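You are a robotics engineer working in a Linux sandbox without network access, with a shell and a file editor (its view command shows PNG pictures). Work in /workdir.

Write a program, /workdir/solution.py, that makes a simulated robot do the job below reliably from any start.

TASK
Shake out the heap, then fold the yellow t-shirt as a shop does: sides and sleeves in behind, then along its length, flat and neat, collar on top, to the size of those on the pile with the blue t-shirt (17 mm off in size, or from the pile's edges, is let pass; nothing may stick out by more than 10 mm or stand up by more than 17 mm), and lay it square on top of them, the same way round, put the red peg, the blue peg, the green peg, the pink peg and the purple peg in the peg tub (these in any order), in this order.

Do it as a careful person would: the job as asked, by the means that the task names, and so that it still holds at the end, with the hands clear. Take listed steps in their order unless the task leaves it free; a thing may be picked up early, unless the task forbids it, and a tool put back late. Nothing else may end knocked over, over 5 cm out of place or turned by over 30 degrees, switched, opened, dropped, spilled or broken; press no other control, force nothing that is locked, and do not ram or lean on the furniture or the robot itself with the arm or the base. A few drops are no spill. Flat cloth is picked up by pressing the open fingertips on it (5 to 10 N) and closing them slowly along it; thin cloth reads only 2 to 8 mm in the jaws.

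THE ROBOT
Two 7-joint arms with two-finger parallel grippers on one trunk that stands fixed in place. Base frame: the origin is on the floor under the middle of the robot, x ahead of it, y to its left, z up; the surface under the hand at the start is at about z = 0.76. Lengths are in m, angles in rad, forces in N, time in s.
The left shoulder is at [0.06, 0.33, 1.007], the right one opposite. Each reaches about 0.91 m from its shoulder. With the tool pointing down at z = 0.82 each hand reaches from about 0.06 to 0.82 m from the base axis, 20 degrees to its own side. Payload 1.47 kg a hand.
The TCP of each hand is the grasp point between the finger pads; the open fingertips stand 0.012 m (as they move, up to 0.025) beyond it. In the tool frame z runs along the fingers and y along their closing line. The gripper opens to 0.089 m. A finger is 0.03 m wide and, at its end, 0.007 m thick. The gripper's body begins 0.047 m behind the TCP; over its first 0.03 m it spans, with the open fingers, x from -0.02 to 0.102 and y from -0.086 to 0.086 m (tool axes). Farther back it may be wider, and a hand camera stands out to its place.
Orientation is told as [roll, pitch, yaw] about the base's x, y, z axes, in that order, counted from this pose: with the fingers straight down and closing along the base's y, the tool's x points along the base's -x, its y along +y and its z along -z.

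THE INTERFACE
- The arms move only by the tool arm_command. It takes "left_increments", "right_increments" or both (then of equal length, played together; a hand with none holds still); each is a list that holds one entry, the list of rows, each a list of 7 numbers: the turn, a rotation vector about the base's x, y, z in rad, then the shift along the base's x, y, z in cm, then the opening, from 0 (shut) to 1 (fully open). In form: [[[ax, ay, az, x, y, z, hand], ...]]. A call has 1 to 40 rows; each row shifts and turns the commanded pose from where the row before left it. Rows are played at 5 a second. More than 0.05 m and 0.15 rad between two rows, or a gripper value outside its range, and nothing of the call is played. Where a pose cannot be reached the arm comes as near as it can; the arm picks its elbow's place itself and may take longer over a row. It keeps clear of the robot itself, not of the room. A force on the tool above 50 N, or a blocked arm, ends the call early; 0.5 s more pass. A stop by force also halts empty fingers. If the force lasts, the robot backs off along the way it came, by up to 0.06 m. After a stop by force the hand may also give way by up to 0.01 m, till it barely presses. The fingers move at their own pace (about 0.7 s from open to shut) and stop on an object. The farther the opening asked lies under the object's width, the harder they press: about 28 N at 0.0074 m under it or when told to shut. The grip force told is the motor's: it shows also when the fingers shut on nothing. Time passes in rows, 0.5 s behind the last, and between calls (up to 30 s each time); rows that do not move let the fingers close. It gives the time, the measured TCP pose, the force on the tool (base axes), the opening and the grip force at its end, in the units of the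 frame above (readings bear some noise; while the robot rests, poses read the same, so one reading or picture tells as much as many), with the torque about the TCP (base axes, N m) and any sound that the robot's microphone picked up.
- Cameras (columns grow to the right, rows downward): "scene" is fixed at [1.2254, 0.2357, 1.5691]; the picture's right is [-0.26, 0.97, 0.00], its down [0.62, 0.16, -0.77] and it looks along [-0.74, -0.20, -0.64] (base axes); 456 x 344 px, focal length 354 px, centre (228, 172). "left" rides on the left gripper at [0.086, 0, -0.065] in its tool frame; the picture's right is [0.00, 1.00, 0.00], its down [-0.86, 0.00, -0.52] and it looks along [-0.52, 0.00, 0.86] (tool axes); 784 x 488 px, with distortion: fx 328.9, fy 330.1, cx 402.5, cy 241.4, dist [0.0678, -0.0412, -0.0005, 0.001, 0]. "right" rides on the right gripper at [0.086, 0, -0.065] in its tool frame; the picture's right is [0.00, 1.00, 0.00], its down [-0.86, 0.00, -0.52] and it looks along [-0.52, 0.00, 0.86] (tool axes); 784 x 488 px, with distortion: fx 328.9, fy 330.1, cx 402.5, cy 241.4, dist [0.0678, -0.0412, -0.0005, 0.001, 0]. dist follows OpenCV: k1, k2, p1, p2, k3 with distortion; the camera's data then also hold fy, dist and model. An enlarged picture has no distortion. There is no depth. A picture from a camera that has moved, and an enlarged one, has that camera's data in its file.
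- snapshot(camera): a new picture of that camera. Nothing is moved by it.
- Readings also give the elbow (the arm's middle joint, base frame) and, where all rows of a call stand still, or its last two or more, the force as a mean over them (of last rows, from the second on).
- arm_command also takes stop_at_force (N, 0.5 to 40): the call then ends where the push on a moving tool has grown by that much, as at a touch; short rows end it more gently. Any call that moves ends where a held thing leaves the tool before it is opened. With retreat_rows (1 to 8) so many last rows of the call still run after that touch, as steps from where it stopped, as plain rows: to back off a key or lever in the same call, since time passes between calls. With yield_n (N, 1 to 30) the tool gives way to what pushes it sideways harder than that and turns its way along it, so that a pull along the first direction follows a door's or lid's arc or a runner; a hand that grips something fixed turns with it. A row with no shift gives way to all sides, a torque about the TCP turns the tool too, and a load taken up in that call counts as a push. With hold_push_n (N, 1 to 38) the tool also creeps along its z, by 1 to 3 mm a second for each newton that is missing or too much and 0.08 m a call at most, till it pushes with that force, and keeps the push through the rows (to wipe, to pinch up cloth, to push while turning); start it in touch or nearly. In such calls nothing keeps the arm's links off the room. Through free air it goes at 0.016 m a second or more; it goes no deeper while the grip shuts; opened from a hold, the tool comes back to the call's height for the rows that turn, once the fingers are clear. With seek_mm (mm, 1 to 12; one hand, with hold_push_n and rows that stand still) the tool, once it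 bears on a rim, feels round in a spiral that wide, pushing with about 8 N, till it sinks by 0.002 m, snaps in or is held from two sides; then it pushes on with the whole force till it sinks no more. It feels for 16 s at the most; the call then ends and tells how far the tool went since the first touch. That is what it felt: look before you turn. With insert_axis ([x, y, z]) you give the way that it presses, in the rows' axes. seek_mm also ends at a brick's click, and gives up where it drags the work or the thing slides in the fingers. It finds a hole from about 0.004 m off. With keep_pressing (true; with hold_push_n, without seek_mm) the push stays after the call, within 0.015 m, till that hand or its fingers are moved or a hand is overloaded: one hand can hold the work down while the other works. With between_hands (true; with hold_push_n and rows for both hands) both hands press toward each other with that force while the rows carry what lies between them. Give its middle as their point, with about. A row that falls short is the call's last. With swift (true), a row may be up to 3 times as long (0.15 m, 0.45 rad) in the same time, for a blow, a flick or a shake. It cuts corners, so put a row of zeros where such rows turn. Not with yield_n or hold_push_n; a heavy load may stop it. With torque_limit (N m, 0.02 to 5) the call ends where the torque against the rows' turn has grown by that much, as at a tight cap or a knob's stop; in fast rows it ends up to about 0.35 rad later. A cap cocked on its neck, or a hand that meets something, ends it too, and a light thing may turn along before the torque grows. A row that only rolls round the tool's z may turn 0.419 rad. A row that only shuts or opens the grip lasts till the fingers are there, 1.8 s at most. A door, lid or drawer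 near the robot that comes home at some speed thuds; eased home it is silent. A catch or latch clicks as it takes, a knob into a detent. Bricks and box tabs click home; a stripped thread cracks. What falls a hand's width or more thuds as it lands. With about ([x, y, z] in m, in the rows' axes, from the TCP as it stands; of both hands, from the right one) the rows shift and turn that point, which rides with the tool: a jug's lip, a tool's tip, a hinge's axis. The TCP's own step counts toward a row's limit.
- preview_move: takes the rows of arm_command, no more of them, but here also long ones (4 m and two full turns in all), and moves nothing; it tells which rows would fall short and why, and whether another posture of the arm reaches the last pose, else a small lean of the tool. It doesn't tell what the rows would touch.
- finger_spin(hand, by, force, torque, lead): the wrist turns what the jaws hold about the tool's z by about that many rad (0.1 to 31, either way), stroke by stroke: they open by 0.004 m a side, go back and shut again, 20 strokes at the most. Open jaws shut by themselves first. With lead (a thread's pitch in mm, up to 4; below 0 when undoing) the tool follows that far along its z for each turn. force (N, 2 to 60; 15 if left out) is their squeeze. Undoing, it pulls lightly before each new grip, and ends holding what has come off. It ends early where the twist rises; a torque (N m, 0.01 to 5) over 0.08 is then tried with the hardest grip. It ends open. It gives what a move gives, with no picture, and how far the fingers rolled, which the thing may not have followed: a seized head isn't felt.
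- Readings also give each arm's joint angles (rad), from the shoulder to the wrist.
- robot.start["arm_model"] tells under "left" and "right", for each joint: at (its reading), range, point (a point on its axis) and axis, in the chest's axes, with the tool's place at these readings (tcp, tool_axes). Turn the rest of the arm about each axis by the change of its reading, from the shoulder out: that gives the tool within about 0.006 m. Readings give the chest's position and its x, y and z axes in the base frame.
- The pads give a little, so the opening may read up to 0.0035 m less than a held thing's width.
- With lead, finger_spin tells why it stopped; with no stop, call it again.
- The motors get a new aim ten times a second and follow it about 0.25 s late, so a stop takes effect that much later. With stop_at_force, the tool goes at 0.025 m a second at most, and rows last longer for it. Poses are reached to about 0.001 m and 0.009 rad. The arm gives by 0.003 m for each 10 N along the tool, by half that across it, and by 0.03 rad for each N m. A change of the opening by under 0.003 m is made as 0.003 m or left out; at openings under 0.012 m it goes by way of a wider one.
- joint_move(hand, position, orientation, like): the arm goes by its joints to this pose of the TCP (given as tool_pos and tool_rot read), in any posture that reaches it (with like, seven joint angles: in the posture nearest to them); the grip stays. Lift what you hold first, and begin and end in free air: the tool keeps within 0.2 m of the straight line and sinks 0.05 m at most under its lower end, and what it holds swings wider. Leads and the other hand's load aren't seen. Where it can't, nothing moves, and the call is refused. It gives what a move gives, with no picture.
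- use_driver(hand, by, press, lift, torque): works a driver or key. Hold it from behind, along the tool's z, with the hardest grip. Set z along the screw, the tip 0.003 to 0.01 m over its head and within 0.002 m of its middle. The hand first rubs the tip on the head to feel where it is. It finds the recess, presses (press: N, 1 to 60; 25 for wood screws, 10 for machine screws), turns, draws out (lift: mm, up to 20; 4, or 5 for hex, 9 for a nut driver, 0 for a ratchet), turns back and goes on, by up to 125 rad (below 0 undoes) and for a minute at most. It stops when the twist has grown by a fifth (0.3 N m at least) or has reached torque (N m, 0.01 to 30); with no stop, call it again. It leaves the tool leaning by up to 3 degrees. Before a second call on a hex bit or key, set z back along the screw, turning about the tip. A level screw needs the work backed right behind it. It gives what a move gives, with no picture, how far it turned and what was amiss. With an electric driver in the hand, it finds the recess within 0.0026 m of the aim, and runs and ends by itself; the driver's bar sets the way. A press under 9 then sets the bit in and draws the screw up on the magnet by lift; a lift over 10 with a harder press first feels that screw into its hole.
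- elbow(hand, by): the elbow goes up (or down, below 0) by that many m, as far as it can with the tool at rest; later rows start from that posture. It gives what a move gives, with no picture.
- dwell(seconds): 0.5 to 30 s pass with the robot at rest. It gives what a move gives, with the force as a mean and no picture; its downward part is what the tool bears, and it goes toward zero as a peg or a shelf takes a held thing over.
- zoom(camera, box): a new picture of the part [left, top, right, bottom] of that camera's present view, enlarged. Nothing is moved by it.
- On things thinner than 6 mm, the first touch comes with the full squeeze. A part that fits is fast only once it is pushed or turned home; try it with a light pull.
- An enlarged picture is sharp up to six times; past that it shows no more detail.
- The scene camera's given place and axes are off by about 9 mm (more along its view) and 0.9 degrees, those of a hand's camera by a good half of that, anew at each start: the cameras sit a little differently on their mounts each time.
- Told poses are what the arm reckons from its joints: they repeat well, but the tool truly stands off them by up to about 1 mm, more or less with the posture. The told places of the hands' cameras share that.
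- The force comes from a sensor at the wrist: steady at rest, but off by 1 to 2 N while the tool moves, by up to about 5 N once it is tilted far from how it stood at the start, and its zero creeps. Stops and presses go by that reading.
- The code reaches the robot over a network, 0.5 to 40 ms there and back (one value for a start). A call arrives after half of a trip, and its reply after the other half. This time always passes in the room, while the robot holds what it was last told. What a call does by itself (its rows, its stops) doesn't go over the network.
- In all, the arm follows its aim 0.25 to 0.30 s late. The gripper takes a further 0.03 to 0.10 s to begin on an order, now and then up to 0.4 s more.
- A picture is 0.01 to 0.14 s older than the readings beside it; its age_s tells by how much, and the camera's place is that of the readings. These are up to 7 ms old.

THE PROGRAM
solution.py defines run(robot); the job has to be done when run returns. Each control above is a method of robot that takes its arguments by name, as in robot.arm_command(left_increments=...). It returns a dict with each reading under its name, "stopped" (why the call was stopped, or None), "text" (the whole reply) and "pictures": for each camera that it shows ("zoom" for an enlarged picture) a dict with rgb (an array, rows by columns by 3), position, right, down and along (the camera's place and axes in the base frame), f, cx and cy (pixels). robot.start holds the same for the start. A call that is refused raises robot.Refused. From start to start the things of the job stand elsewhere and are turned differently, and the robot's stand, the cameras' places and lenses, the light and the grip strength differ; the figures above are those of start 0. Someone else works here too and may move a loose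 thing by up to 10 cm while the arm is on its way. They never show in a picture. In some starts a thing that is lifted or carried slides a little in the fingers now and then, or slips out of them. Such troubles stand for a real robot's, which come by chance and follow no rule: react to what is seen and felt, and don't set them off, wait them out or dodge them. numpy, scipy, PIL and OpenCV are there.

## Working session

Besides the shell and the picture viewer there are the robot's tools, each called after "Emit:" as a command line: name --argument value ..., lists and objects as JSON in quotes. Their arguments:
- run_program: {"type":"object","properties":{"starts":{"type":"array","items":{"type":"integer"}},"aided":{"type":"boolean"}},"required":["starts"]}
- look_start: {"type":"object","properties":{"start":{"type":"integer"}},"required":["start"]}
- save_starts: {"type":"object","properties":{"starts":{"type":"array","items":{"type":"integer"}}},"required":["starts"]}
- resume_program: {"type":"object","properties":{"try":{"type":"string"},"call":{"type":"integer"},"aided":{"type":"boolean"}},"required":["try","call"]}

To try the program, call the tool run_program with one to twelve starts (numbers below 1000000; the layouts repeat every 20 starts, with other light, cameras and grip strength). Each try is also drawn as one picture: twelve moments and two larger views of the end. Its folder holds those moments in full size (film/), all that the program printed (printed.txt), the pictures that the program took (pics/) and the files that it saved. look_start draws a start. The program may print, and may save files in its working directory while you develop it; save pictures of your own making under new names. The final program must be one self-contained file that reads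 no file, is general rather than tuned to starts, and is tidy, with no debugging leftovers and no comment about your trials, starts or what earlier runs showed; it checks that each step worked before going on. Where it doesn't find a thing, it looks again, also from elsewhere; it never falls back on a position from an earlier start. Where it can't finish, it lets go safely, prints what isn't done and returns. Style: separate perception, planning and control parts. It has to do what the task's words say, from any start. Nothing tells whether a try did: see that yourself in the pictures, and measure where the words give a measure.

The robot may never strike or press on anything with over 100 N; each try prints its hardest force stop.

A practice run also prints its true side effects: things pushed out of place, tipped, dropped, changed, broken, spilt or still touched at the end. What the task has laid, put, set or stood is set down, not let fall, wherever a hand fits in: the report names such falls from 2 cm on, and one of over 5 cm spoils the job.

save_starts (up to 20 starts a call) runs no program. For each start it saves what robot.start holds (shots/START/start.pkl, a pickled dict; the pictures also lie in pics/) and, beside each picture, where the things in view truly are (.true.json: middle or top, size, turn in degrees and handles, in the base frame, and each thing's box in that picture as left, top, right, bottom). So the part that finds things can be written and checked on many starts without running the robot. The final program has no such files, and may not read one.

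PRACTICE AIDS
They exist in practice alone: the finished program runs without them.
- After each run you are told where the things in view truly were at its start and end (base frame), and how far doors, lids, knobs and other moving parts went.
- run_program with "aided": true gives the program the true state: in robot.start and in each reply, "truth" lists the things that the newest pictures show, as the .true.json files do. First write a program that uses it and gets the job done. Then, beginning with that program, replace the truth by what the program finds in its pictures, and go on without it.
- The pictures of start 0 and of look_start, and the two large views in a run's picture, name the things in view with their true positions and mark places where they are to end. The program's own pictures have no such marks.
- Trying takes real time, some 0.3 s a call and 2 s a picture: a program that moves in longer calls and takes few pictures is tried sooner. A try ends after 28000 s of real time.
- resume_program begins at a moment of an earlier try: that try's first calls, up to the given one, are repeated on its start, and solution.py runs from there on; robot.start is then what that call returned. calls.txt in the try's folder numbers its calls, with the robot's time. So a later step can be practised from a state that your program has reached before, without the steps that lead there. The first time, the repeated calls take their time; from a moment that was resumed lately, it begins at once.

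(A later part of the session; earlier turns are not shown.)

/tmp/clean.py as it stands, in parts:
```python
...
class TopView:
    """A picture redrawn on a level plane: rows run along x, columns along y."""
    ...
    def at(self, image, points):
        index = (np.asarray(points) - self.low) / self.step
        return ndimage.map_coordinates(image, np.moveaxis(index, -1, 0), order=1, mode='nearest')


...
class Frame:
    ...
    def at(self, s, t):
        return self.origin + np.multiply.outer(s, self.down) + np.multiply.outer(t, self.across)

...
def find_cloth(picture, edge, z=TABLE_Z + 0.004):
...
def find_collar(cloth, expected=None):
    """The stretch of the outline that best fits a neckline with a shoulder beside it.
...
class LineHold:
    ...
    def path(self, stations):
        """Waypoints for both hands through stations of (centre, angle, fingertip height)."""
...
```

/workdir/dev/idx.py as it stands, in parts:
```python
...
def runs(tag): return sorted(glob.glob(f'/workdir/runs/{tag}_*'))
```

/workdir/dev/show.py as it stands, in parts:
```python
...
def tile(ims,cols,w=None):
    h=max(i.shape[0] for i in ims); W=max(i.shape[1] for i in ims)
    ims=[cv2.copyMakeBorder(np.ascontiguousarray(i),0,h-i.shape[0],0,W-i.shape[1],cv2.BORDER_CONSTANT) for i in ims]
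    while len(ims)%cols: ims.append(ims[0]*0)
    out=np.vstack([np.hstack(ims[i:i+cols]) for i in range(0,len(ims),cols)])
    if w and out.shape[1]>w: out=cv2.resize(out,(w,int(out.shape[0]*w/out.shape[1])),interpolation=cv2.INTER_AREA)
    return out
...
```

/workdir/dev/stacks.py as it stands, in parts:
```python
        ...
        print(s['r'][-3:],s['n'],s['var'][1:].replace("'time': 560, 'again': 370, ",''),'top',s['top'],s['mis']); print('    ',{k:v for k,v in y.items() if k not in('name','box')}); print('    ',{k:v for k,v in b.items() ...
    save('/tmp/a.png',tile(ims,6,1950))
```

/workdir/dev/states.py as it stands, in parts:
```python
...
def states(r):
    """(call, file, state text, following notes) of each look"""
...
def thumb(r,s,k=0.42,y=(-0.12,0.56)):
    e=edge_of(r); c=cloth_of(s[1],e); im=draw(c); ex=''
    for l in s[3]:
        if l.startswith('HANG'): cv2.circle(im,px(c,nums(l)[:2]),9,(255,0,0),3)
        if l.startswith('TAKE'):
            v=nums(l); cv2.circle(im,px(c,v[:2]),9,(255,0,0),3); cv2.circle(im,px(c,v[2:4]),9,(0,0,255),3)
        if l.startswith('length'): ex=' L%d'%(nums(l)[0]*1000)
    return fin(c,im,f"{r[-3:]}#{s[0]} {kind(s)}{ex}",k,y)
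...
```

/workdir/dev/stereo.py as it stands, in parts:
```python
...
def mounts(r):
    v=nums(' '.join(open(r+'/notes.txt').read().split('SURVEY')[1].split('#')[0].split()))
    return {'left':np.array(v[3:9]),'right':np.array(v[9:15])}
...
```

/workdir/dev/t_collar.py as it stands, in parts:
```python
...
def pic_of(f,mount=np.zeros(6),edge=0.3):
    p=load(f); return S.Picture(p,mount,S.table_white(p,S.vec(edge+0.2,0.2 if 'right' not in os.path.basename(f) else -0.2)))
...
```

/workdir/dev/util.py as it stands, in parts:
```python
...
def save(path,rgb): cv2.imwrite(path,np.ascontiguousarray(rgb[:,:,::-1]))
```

```bash
cd /workdir; for r in runs/024_*; do echo == ${r: -3}; grep -h -E "SURVEY|lying|faults|strip " $r/notes.txt | sed 's/ r0\]/]/; s/  */ /g' | cut -c1-175; done
```

```text
== 210
#22 [21s] SURVEY 0.3 -0.035 0.793 [ 0.0001 -0.0033 -0.0037 0.0023 0.0006 -0.0014] [-0.0035 -0.0048 0.001 0.0045 0.0096 -0.0005] 0.8
#79 [158s] strip 0.4372 [0.1627 0.1698 0.1702 0.1876] 0.1882 0.0028 -0.0019
#117 [268s] strip 0.4424 [0.1609 0.1634 0.168 0.1735] 0.1882 0.0035 -0.0063
#148 [334s] lying [0.0007 0.0022] [0.0091 0.0031] 0 0.0013 True
#148 [334s] faults L 0.0029 Wmax 0.0121 W -0.0025 sides [ 0.0004 -0.0028] out [0.0087 0.0059] [0.0031 0.0016] up 0.006
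== 211
#21 [21s] SURVEY 0.3 -0.029 0.7968 [ 0.003 -0.0002 0.0054 0.0075 -0.0017 0.0011] [ 0.0044 -0.0003 0.0066 0.0034 -0.0011 -0.0049] 0.8038
#420 [1145s] strip 0.4357 [0.155 0.1578 0.159 0.176 ] 0.1883 0.0027 -0.0019
#449 [1211s] lying [-0.0019 0.0083] [ 0.0053 -0.0003] 0 0.0042 True
#449 [1211s] faults L 0.0064 Wmax 0.005 W -0.0117 sides [-0.0047 -0.007 ] out [0.01 0.0067] [0.0032 0.0014] up 0.006
== 212
#23 [22s] SURVEY 0.3 -0.035 0.7929 [-0.0013 0.0003 -0.0136 -0.0012 -0.0111 -0.0065] [-0.0025 -0.0025 -0.0038 0.0054 0. -0.0093] 0.7999
#122 [290s] strip 0.4431 [0.1563 0.1628 0.1635 0.1717] 0.1887 0.003 -0.0013
#151 [356s] lying [-0.0018 0.0053] [ 0.002 -0.0022] 0 0.0011 True
#151 [356s] faults L 0.0035 Wmax -0.0002 W -0.0125 sides [-0.0043 -0.0082] out [0.0064 0.006 ] [0.0082 0.0026] up 0.008
== 213
#22 [20s] SURVEY 0.302 -0.037 0.7958 [-0.0069 -0.0027 0.0031 -0.0097 0.0046 0.0005] [ 0.0005 0. -0.0059 0.0083 0.0015 0.002 ] 0.8028
#76 [154s] strip 0.4384 [0.1621 0.1694 0.1694 0.1838] 0.189 0.0031 -0.0028
#111 [257s] strip 0.4465 [0.1588 0.1731 0.1734 0.1802] 0.189 0.005 -0.0079
#147 [351s] strip 0.4424 [0.1595 0.1654 0.1659 0.1781] 0.189 0.0027 0.0031
#178 [416s] lying [-0.0004 0.006 ] [-0.0049 0.0052] 0 0.0009 True
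#178 [416s] faults L 0.0056 Wmax 0.0003 W -0.0109 sides [-0.0095 -0.0014] out [0.0045 0.0067] [0.0019 0.0025] up 0.006
== 214
#21 [21s] SURVEY 0.2 -0.037 0.7963 [ 0.0056 0. 0.0019 0.0071 0.0041 -0.0013] [-0.0027 0.0018 0.0091 0.0051 -0.0089 -0.0061] 0.8033
#169 [400s] strip 0.4391 [0.1519 0.1555 0.159 0.176 ] 0.1889 0.0047 0.0088
#198 [465s] lying [-0.0009 0.0095] [-0.0049 -0.0018] 0 0.0011 True
#198 [465s] faults L 0.0086 Wmax -0.0067 W -0.0228 sides [-0.0131 -0.0097] out [0.0082 0.008 ] [0.0073 0.0032] up 0.006
#271 [686s] strip 0.4306 [0.1706 0.1721 0.1756 0.1816] 0.1889 0.0065 0.01
#304 [783s] strip 0.4362 [0.1568 0.1524 0.1634 0.1824] 0.1889 0.0095 0.002
#354 [924s] strip 0.4447 [0.1555 0.1545 0.1638 0.1692] 0.1889 0.0057 0.0024
#384 [991s] lying [-0.0037 0.009 ] [0.0063 0.0013] 0 0.0014 True
#384 [991s] faults L 0.0054 Wmax 0.0076 W -0.0055 sides [-0.0002 -0.0053] out [0.0065 0.0066] [0.0063 0.0023] up 0.01
== 215
#21 [20s] SURVEY 0.304 -0.045 0.7674 [ 0.0057 0.0019 -0.0028 -0.0037 0.0023 -0.0074] [-0.0031 0.0007 0.0354 0.0102 0.0004 0.0464] 0.7744
#76 [154s] strip 0.4352 [0.1665 0.1662 0.1701 0.1762] 0.1884 0.0036 -0.0085
#106 [220s] lying [ 0.011 -0.002] [0.0081 0.0068] 0 0.0011 True
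#106 [220s] faults L 0.0089 Wmax 0.0149 W -0.0017 sides [-0.0007 -0.001 ] out [0.0088 0.0078] [0.0031 0.0028] up 0.036
#176 [406s] strip 0.4339 [0.154 0.1647 0.166 0.1753] 0.1874 0.0025 -0.0033
#207 [472s] lying [0.0037 0. ] [-0. 0.0136] 0 0.0016 True
#207 [472s] faults L 0.0037 Wmax 0.0136 W -0.0063 sides [-0.0102 0.0039] out [0.0102 0.0097] [0.0037 0.0023] up 0.044
#323 [802s] strip 0.4343 [0.1712 0.17 0.1757 0.1773] 0.1884 0.0039 -0.0089
#386 [979s] strip 0.4333 [0.1668 0.1645 0.1732 0.1804] 0.1884 0.0043 0.0025
#451 [1163s] strip 0.4353 [0.1616 0.1681 0.1777 0.1777] 0.1884 0.0076 0.0011
#509 [1329s] strip 0.4309 [0.1557 0.1601 0.1723 0.1921] 0.1884 0.0088 0.0135
#570 [1502s] strip 0.4312 [0.163 0.1602 0.1716 0.1902] 0.1884 0.0154 -0.0004
== 216
#23 [22s] SURVEY 0.302 -0.039 0.7966 [ 0.0011 -0.0023 0.0066 0.0032 0.0028 -0.0043] [-0.0021 -0.0042 -0.001 -0.002 -0.0038 -0.0029] 0.8036
#78 [161s] strip 0.4371 [0.1602 0.1638 0.167 0.1774] 0.1892 0.0039 -0.0042
#108 [227s] lying [0.0071 0.003 ] [-0.0016 0.0086] 0 0.001 True
#108 [227s] faults L 0.0102 Wmax 0.007 W -0.0089 sides [-0.0073 -0.0015] out [0.0057 0.0101] [0.0038 0.0028] up 0.006
#243 [598s] strip 0.4389 [0.1595 0.1652 0.1658 0.1674] 0.1891 0.0031 -0.0062
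#274 [666s] lying [0.0057 0.0006] [0.0024 0.0043] 0 0.001 True
#274 [666s] faults L 0.0062 Wmax 0.0067 W -0.0067 sides [-0.0044 -0.0022] out [0.0069 0.0065] [0.0032 0.0018] up 0.008
== 217
#21 [21s] SURVEY 0.298 -0.041 0.793 [ 0.0009 0.0022 -0.0056 0.0015 -0.0052 -0.0063] [ 0.0028 -0.0041 0.0002 -0.0037 -0.0084 0.0176] 0.8
#125 [317s] strip 0.4482 [0.1558 0.1594 0.1653 0.1733] 0.1886 0.007 -0.0001
#154 [382s] lying [0.0054 0.0053] [-0.0075 0.0043] 0 0.0012 True
#154 [382s] faults L 0.0106 Wmax -0.0032 W -0.0147 sides [-0.0113 -0.0034] out [0.0038 0.0077] [0.0028 0.0023] up 0.006
== 218
#21 [20s] SURVEY 0.3 -0.023 0.7906 [ 0.006 -0.0029 0.0035 -0.0014 0.0043 -0.0147] [-0.0026 0.0008 -0.0025 -0.002 0.0063 -0.012 ] 0.7976
#75 [156s] strip 0.443 [0.1596 0.163 0.1634 0.179 ] 0.1908 0.0031 -0.0073
#105 [224s] lying [0.0072 0.0044] [0.0078 0.0096] 0 0.0012 True
#105 [224s] faults L 0.0116 Wmax 0.0175 W -0.0025 sides [-0.0014 -0.0011] out [0.0092 0.0107] [0.0022 0.0024] up 0.006
#167 [400s] strip 0.4461 [0.1647 0.1665 0.1714 0.1796] 0.1908 0.004 -0.0014
#197 [466s] lying [0.0053 0.0051] [0.0144 0.0082] 0 0.001 True
#197 [466s] faults L 0.0104 Wmax 0.0226 W 0.0032 sides [ 0.0042 -0.001 ] out [0.0101 0.0093] [0.0035 0.0024] up 0.008
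#479 [1295s] strip 0.4419 [0.1599 0.1627 0.1639 0.1723] 0.191 0.0023 0.0002
#509 [1360s] lying [0.0037 0.0061] [-0.0062 -0.0009] 0 0.0008 True
#509 [1360s] faults L 0.0098 Wmax -0.007 W -0.0178 sides [-0.0089 -0.0089] out [0.0027 0.0081] [0.0034 0.0069] up 0.01
#624 [1678s] strip 0.4467 [0.1533 0.1642 0.1646 0.175 ] 0.1909 0.0028 -0.0054
#655 [1746s] lying [0.0085 0.0047] [0.0081 0.0012] 0 0.0014 True
#655 [1746s] faults L 0.0132 Wmax 0.0093 W -0.0066 sides [-0.0005 -0.0061] out [0.0086 0.0073] [0.0035 0.0018] up 0.008
== 219
#21 [21s] SURVEY 0.302 -0.037 0.7976 [ 0.0033 0.0057 -0.0032 -0.002 0.0041 0.0047] [ 0.0034 -0.0025 0.014 0.0001 -0.0076 -0.0088] 0.8046
#134 [324s] strip 0.446 [0.1504 0.159 0.1678 0.1784] 0.1883 0.0103 -0.0021
#164 [390s] lying [0.0012 0.0055] [0.0008 0.0003] 0 0.0017 True
#164 [390s] faults L 0.0067 Wmax 0.0011 W -0.0123 sides [-0.0075 -0.0047] out [0.0083 0.005 ] [0.0026 0.0029] up 0.006
== 220
#22 [22s] SURVEY 0.302 -0.037 0.7937 [ 0.0007 0.0052 -0.0057 -0.0029 -0.0025 -0.0131] [ 0.0018 0.003 -0.0054 0.0093 0.0034 -0.0063] 0.8007
#130 [326s] strip 0.4387 [0.1661 0.1726 0.1737 0.1805] 0.1908 0.0034 -0.0114
#161 [396s] lying [0.0065 0.004 ] [0.0156 0.0105] 0 0.0015 True
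#161 [396s] faults L 0.0105 Wmax 0.0261 W 0.0069 sides [0.0024 0.0045] out [0.0132 0.0059] [0.0043 0.0066] up 0.008
#307 [759s] strip 0.4367 [0.1612 0.1714 0.1721 0.1759] 0.1908 0.0045 -0.01
#338 [828s] lying [0.0021 0.0062] [-0.0009 0.0085] 0 0.0017 True
#338 [828s] faults L 0.0083 Wmax 0.0076 W -0.0029 sides [-0.0033 0.0004] out [0.0023 0.0081] [0.003 0.002] up 0.01
== 221
#21 [21s] SURVEY 0.298 -0.039 0.7908 [-0.0008 0.0062 -0.011 -0.0069 0.0018 0.0028] [-0.0019 -0.0044 0.0117 0.0061 -0.0052 0.0114] 0.7978
#75 [160s] strip 0.4404 [0.1628 0.1629 0.1654 0.1836] 0.1883 0.0059 -0.0051
#110 [269s] strip 0.442 [0.1572 0.1663 0.1668 0.1816] 0.1883 0.0047 -0.0002
#139 [335s] lying [0.0003 0.006 ] [-0.0021 0.0011] 0 0.0011 True
#139 [335s] faults L 0.0063 Wmax -0.0009 W -0.0113 sides [-0.0055 -0.0059] out [0.0034 0.007 ] [0.0039 0.0036] up 0.006
```

```bash
cd /workdir; rm -f /tmp/a.png; sed -i "s/tile(ims,6,1950)/tile(ims,8,1950)/" dev/stacks.py; timeout 550 python3 dev/stacks.py 024 >/dev/null; ls -la /tmp/a.png
```

```text
-rw-r--r-- 1 agent agent 3618749 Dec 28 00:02 /tmp/a.png
```

View /tmp/a.png

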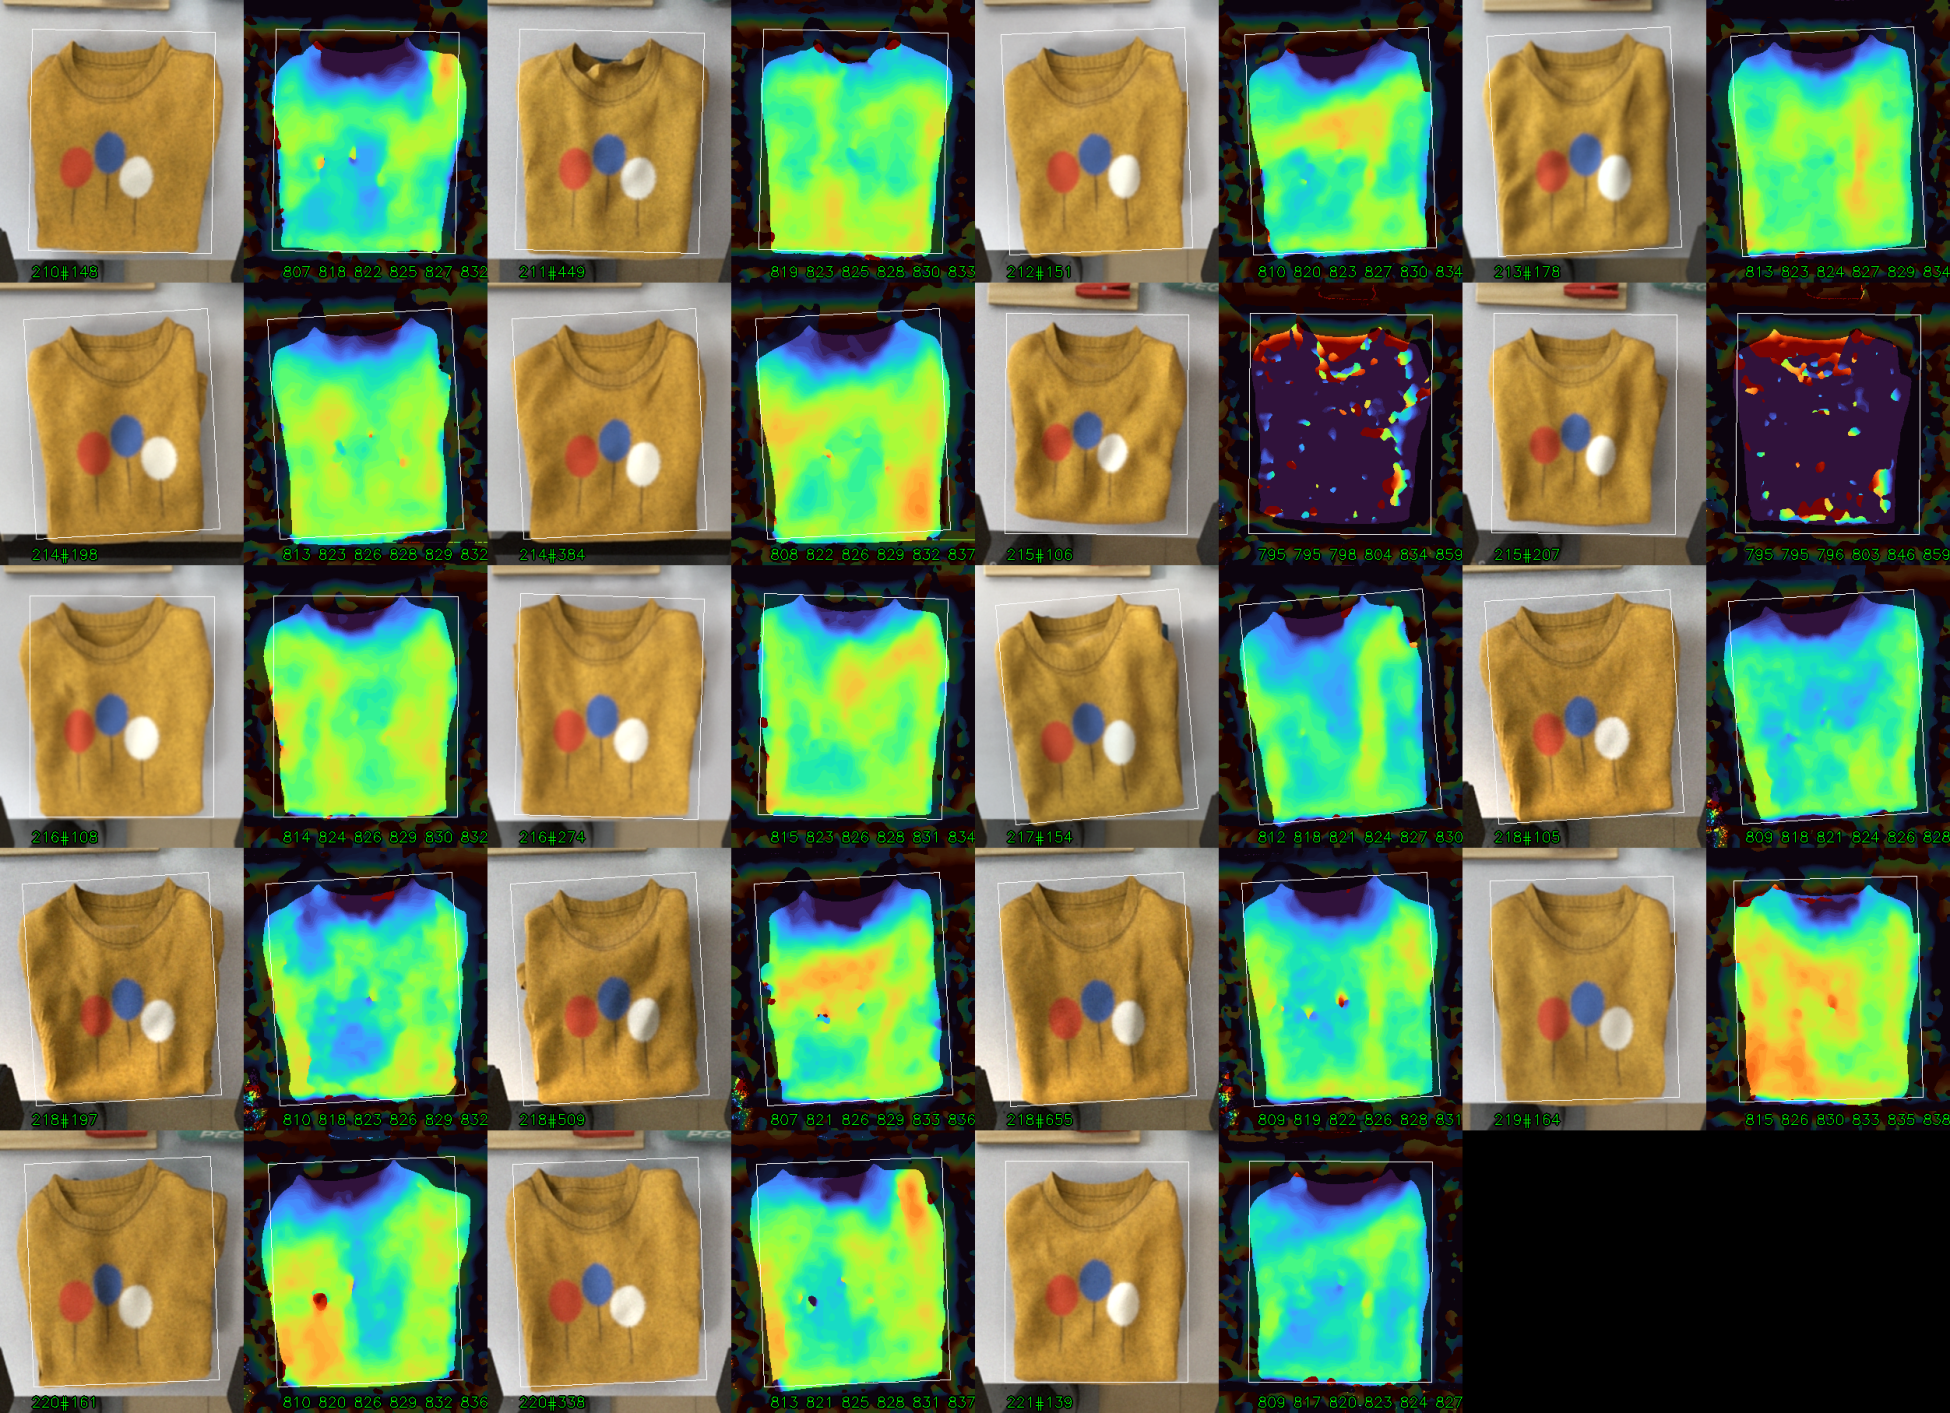

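```bash
cd /workdir; cat > /tmp/seq.py <<'E'
import sys; sys.path.insert(0,'/workdir')
from dev.states import *
r=runs('024')[int(sys.argv[1])-210]; a,b=int(sys.argv[2]),int(sys.argv[3]); ims=[]
for s in states(r)[a:b]:
    ims.append(thumb(r,s,0.355))
save('/tmp/a.png',tile(ims,8,1950))
E
rm -f /tmp/a.png; python3 /tmp/seq.py 211 0 40; grep -E "STATE|half|side " runs/024_start211/notes.txt | grep -v TAKE | sed 's/ r0\]/]/; s/  */ /g; s/\[[0-9]*s\] //; s/ hem.*//' | cut -c1-130 | sed -n 1,75p
```

```text
#30 STATE 0 area 0.029 neck 0.0071 0.0441 up False []
#67 STATE 0 area 0.03 neck 0.003 0.0464 up False []
#86 STATE 0 area 0.069 neck 0.0069 0.0538 up False []
#97 STATE 0 area 0.1151 neck 0.0028 0.0447 up False []
#108 STATE 0 area 0.1038 neck 0.0039 0.0553 up True []
#118 STATE 0 area 0.1146 neck 0.0026 0.0476 up True []
#128 side 1 True 0.0012 0.0014 0.4198
#128 STATE 0 area 0.1142 neck 0.0018 0.0458 up True [(1, True)]
#136 STATE 1 area 0.1039 neck 0.0032 0.049 up True []
#148 side 1 True 0.001 0.0011 0.424
#148 STATE 0 area 0.1176 neck 0.0037 0.0532 up True [(1, True)]
#157 STATE 1 area 0.1091 neck 0.0053 0.0483 up False []
#169 STATE 0 area 0.1213 neck 0.006 0.0545 up False []
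#180 STATE 0 area 0.1231 neck 0.0052 0.0521 up False []
#192 STATE 0 area 0.123 neck 0.0055 0.0556 up False []
#203 STATE 0 area 0.1241 neck 0.0051 0.0495 up False []
#215 STATE 0 area 0.1321 neck 0.0106 0.0509 up False []
#225 STATE 0 area 0.1049 neck 0.0029 0.0456 up True []
#236 side 1 True 0.0031 0.0024 0.4335
#236 STATE 0 area 0.1105 neck 0.0039 0.0466 up True [(1, True)]
#245 STATE 1 area 0.1075 neck 0.005 0.0529 up False []
#256 STATE 0 area 0.1242 neck 0.0052 0.0508 up False []
#269 side -1 True 0.001 0.001 0.4492
#269 STATE 0 area 0.1243 neck 0.0016 0.0353 up True [(-1, True)]
#277 STATE 1 area 0.1072 neck 0.005 0.0532 up False []
#287 STATE 0 area 0.1284 neck 0.0041 0.0489 up True []
#297 STATE 0 area 0.1199 neck 0.0052 0.0559 up False []
#307 side -1 True 0.0014 0.002 0.4478
#307 STATE 0 area 0.1225 neck 0.0039 0.0443 up True [(-1, True)]
#316 STATE 1 area 0.1063 neck 0.0054 0.0503 up False []
#327 STATE 0 area 0.1261 neck 0.0044 0.0479 up True []
#337 STATE 0 area 0.1206 neck 0.0048 0.0541 up False []
#347 side -1 True 0.0014 0.001 0.4462
#347 STATE 0 area 0.1235 neck 0.0021 0.0378 up True [(-1, True)]
#355 STATE 1 area 0.1065 neck 0.0053 0.0514 up False []
#365 STATE 0 area 0.1267 neck 0.0047 0.0489 up False []
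#375 side 1 True 0.001 0.0014 0.4453
#375 STATE 0 area 0.1183 neck 0.005 0.0541 up True [(1, True)]
#383 STATE 1 area 0.1113 neck 0.006 0.061 up False []
#394 STATE 0 area 0.1257 neck 0.0053 0.0583 up False []
#405 side -1 True 0.0007 0.0007 0.4477
#405 STATE 0 area 0.1235 neck 0.0016 0.0363 up True [(-1, True)]
#413 side 1 True 0.0006 0.0013 0.4442
#413 STATE 1 area 0.1075 neck 0.0049 0.0475 up True [(1, True)]
#413 half True length 0.4266 folds [0.0858 0.086 ] want [0.0816 0.0856] waver 0.0013
#420 STATE 2 area 0.0672 neck 0.0041 0.0387 up True []
```

View /tmp/a.png

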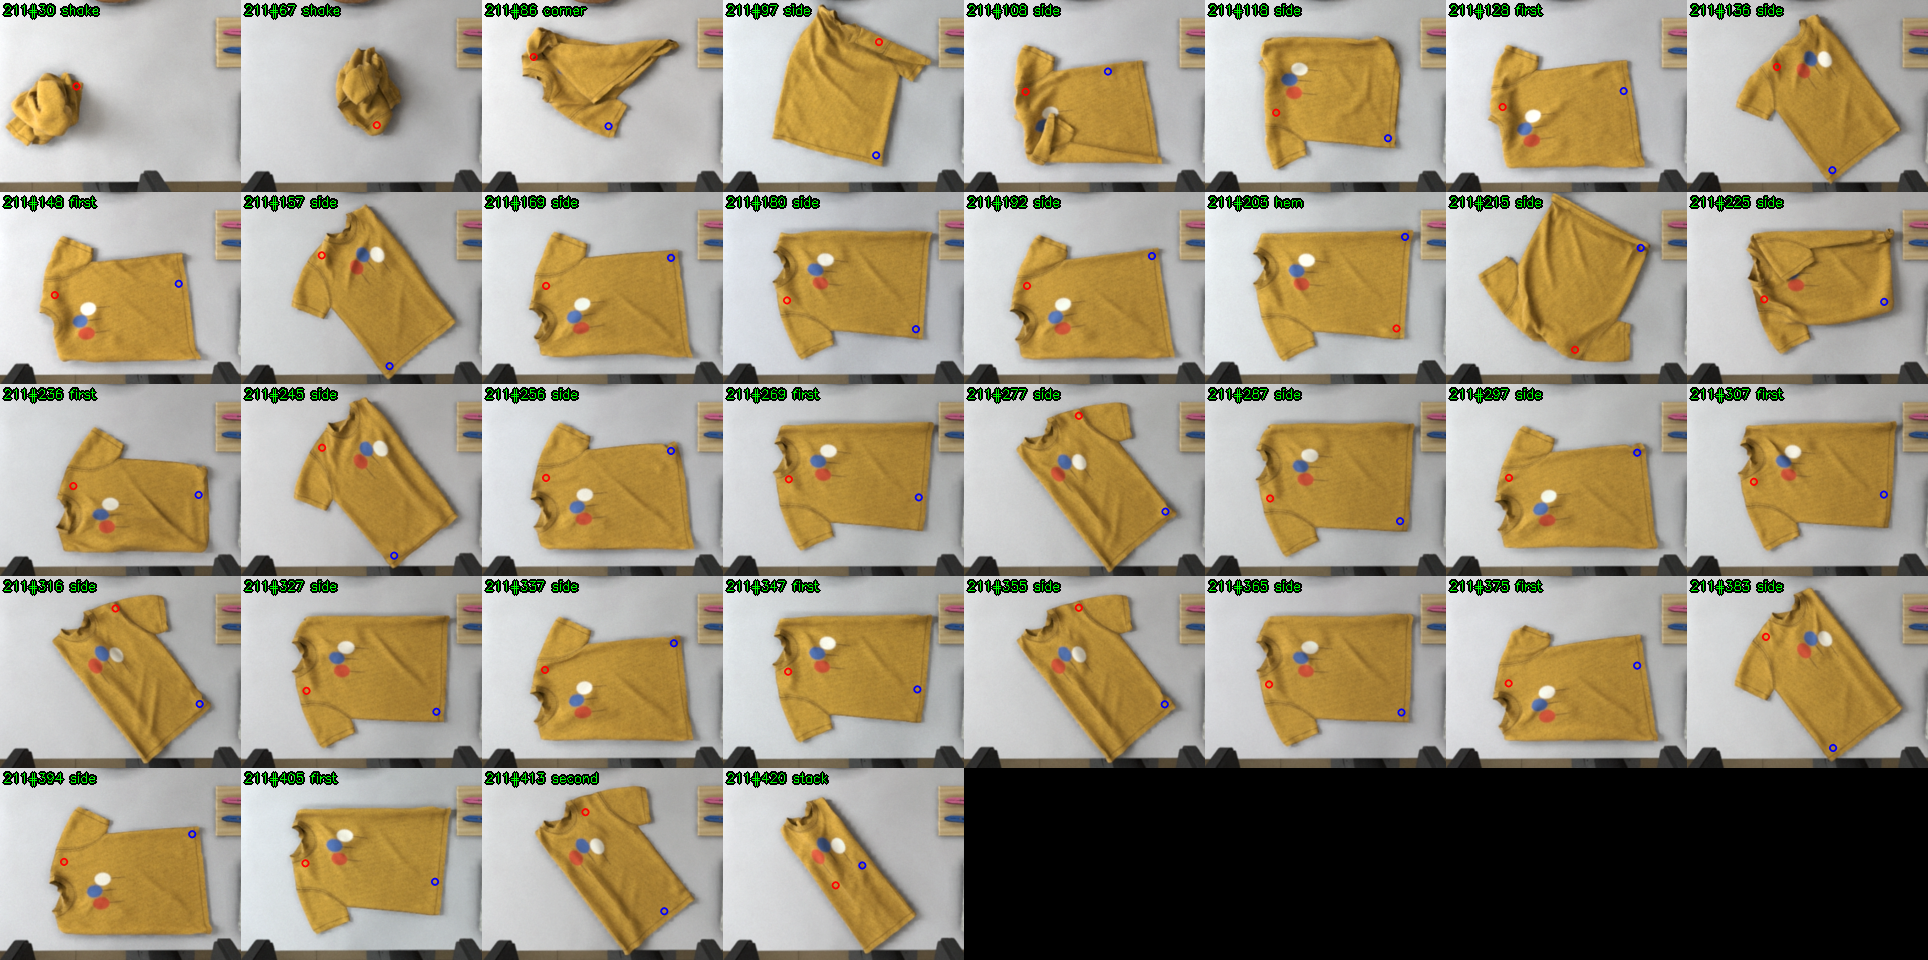

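```bash
cd /workdir; rm -f /tmp/a.png; cat > /tmp/z.py <<'E'
import sys; sys.path.insert(0,'/workdir')
from dev.stacks import *
r=runs('024')[1]; ims=[]; M=mounts(r)
for s in states(r):
    if s[0] in (108,118,128,136,148,157,169,180,245,256,277,316,355,383,413):
        p=pic_of(s[1],M['left']); c=S.find_cloth(p,0.3); col=S.find_collar(c); o=col.frame.origin
        v=S.TopView(p,o-0.1,o+0.1,0.765,0.00052); im=np.clip(v.colours*200,0,255).astype(np.uint8)
        for t in (-1,1):
            q=(col.frame.at(0,t*col.half_width)-v.low)/v.step; cv2.circle(im,(int(q[1]),int(q[0])),4,(255,0,0),1)
        ims.append(lab(np.ascontiguousarray(im[::-1,::-1]),f'{s[0]} {col.neck_error*1e3:.1f} {col.shoulder_error[1]*1e3:.1f} {col.shoulder_error[-1]*1e3:.1f}'))
save('/tmp/a.png',tile(ims,5,1950))
E
python3 /tmp/z.py; cp /tmp/a.png /tmp/c.png; python3 /tmp/seq.py 215 8 48
```

```text
(no output)
```

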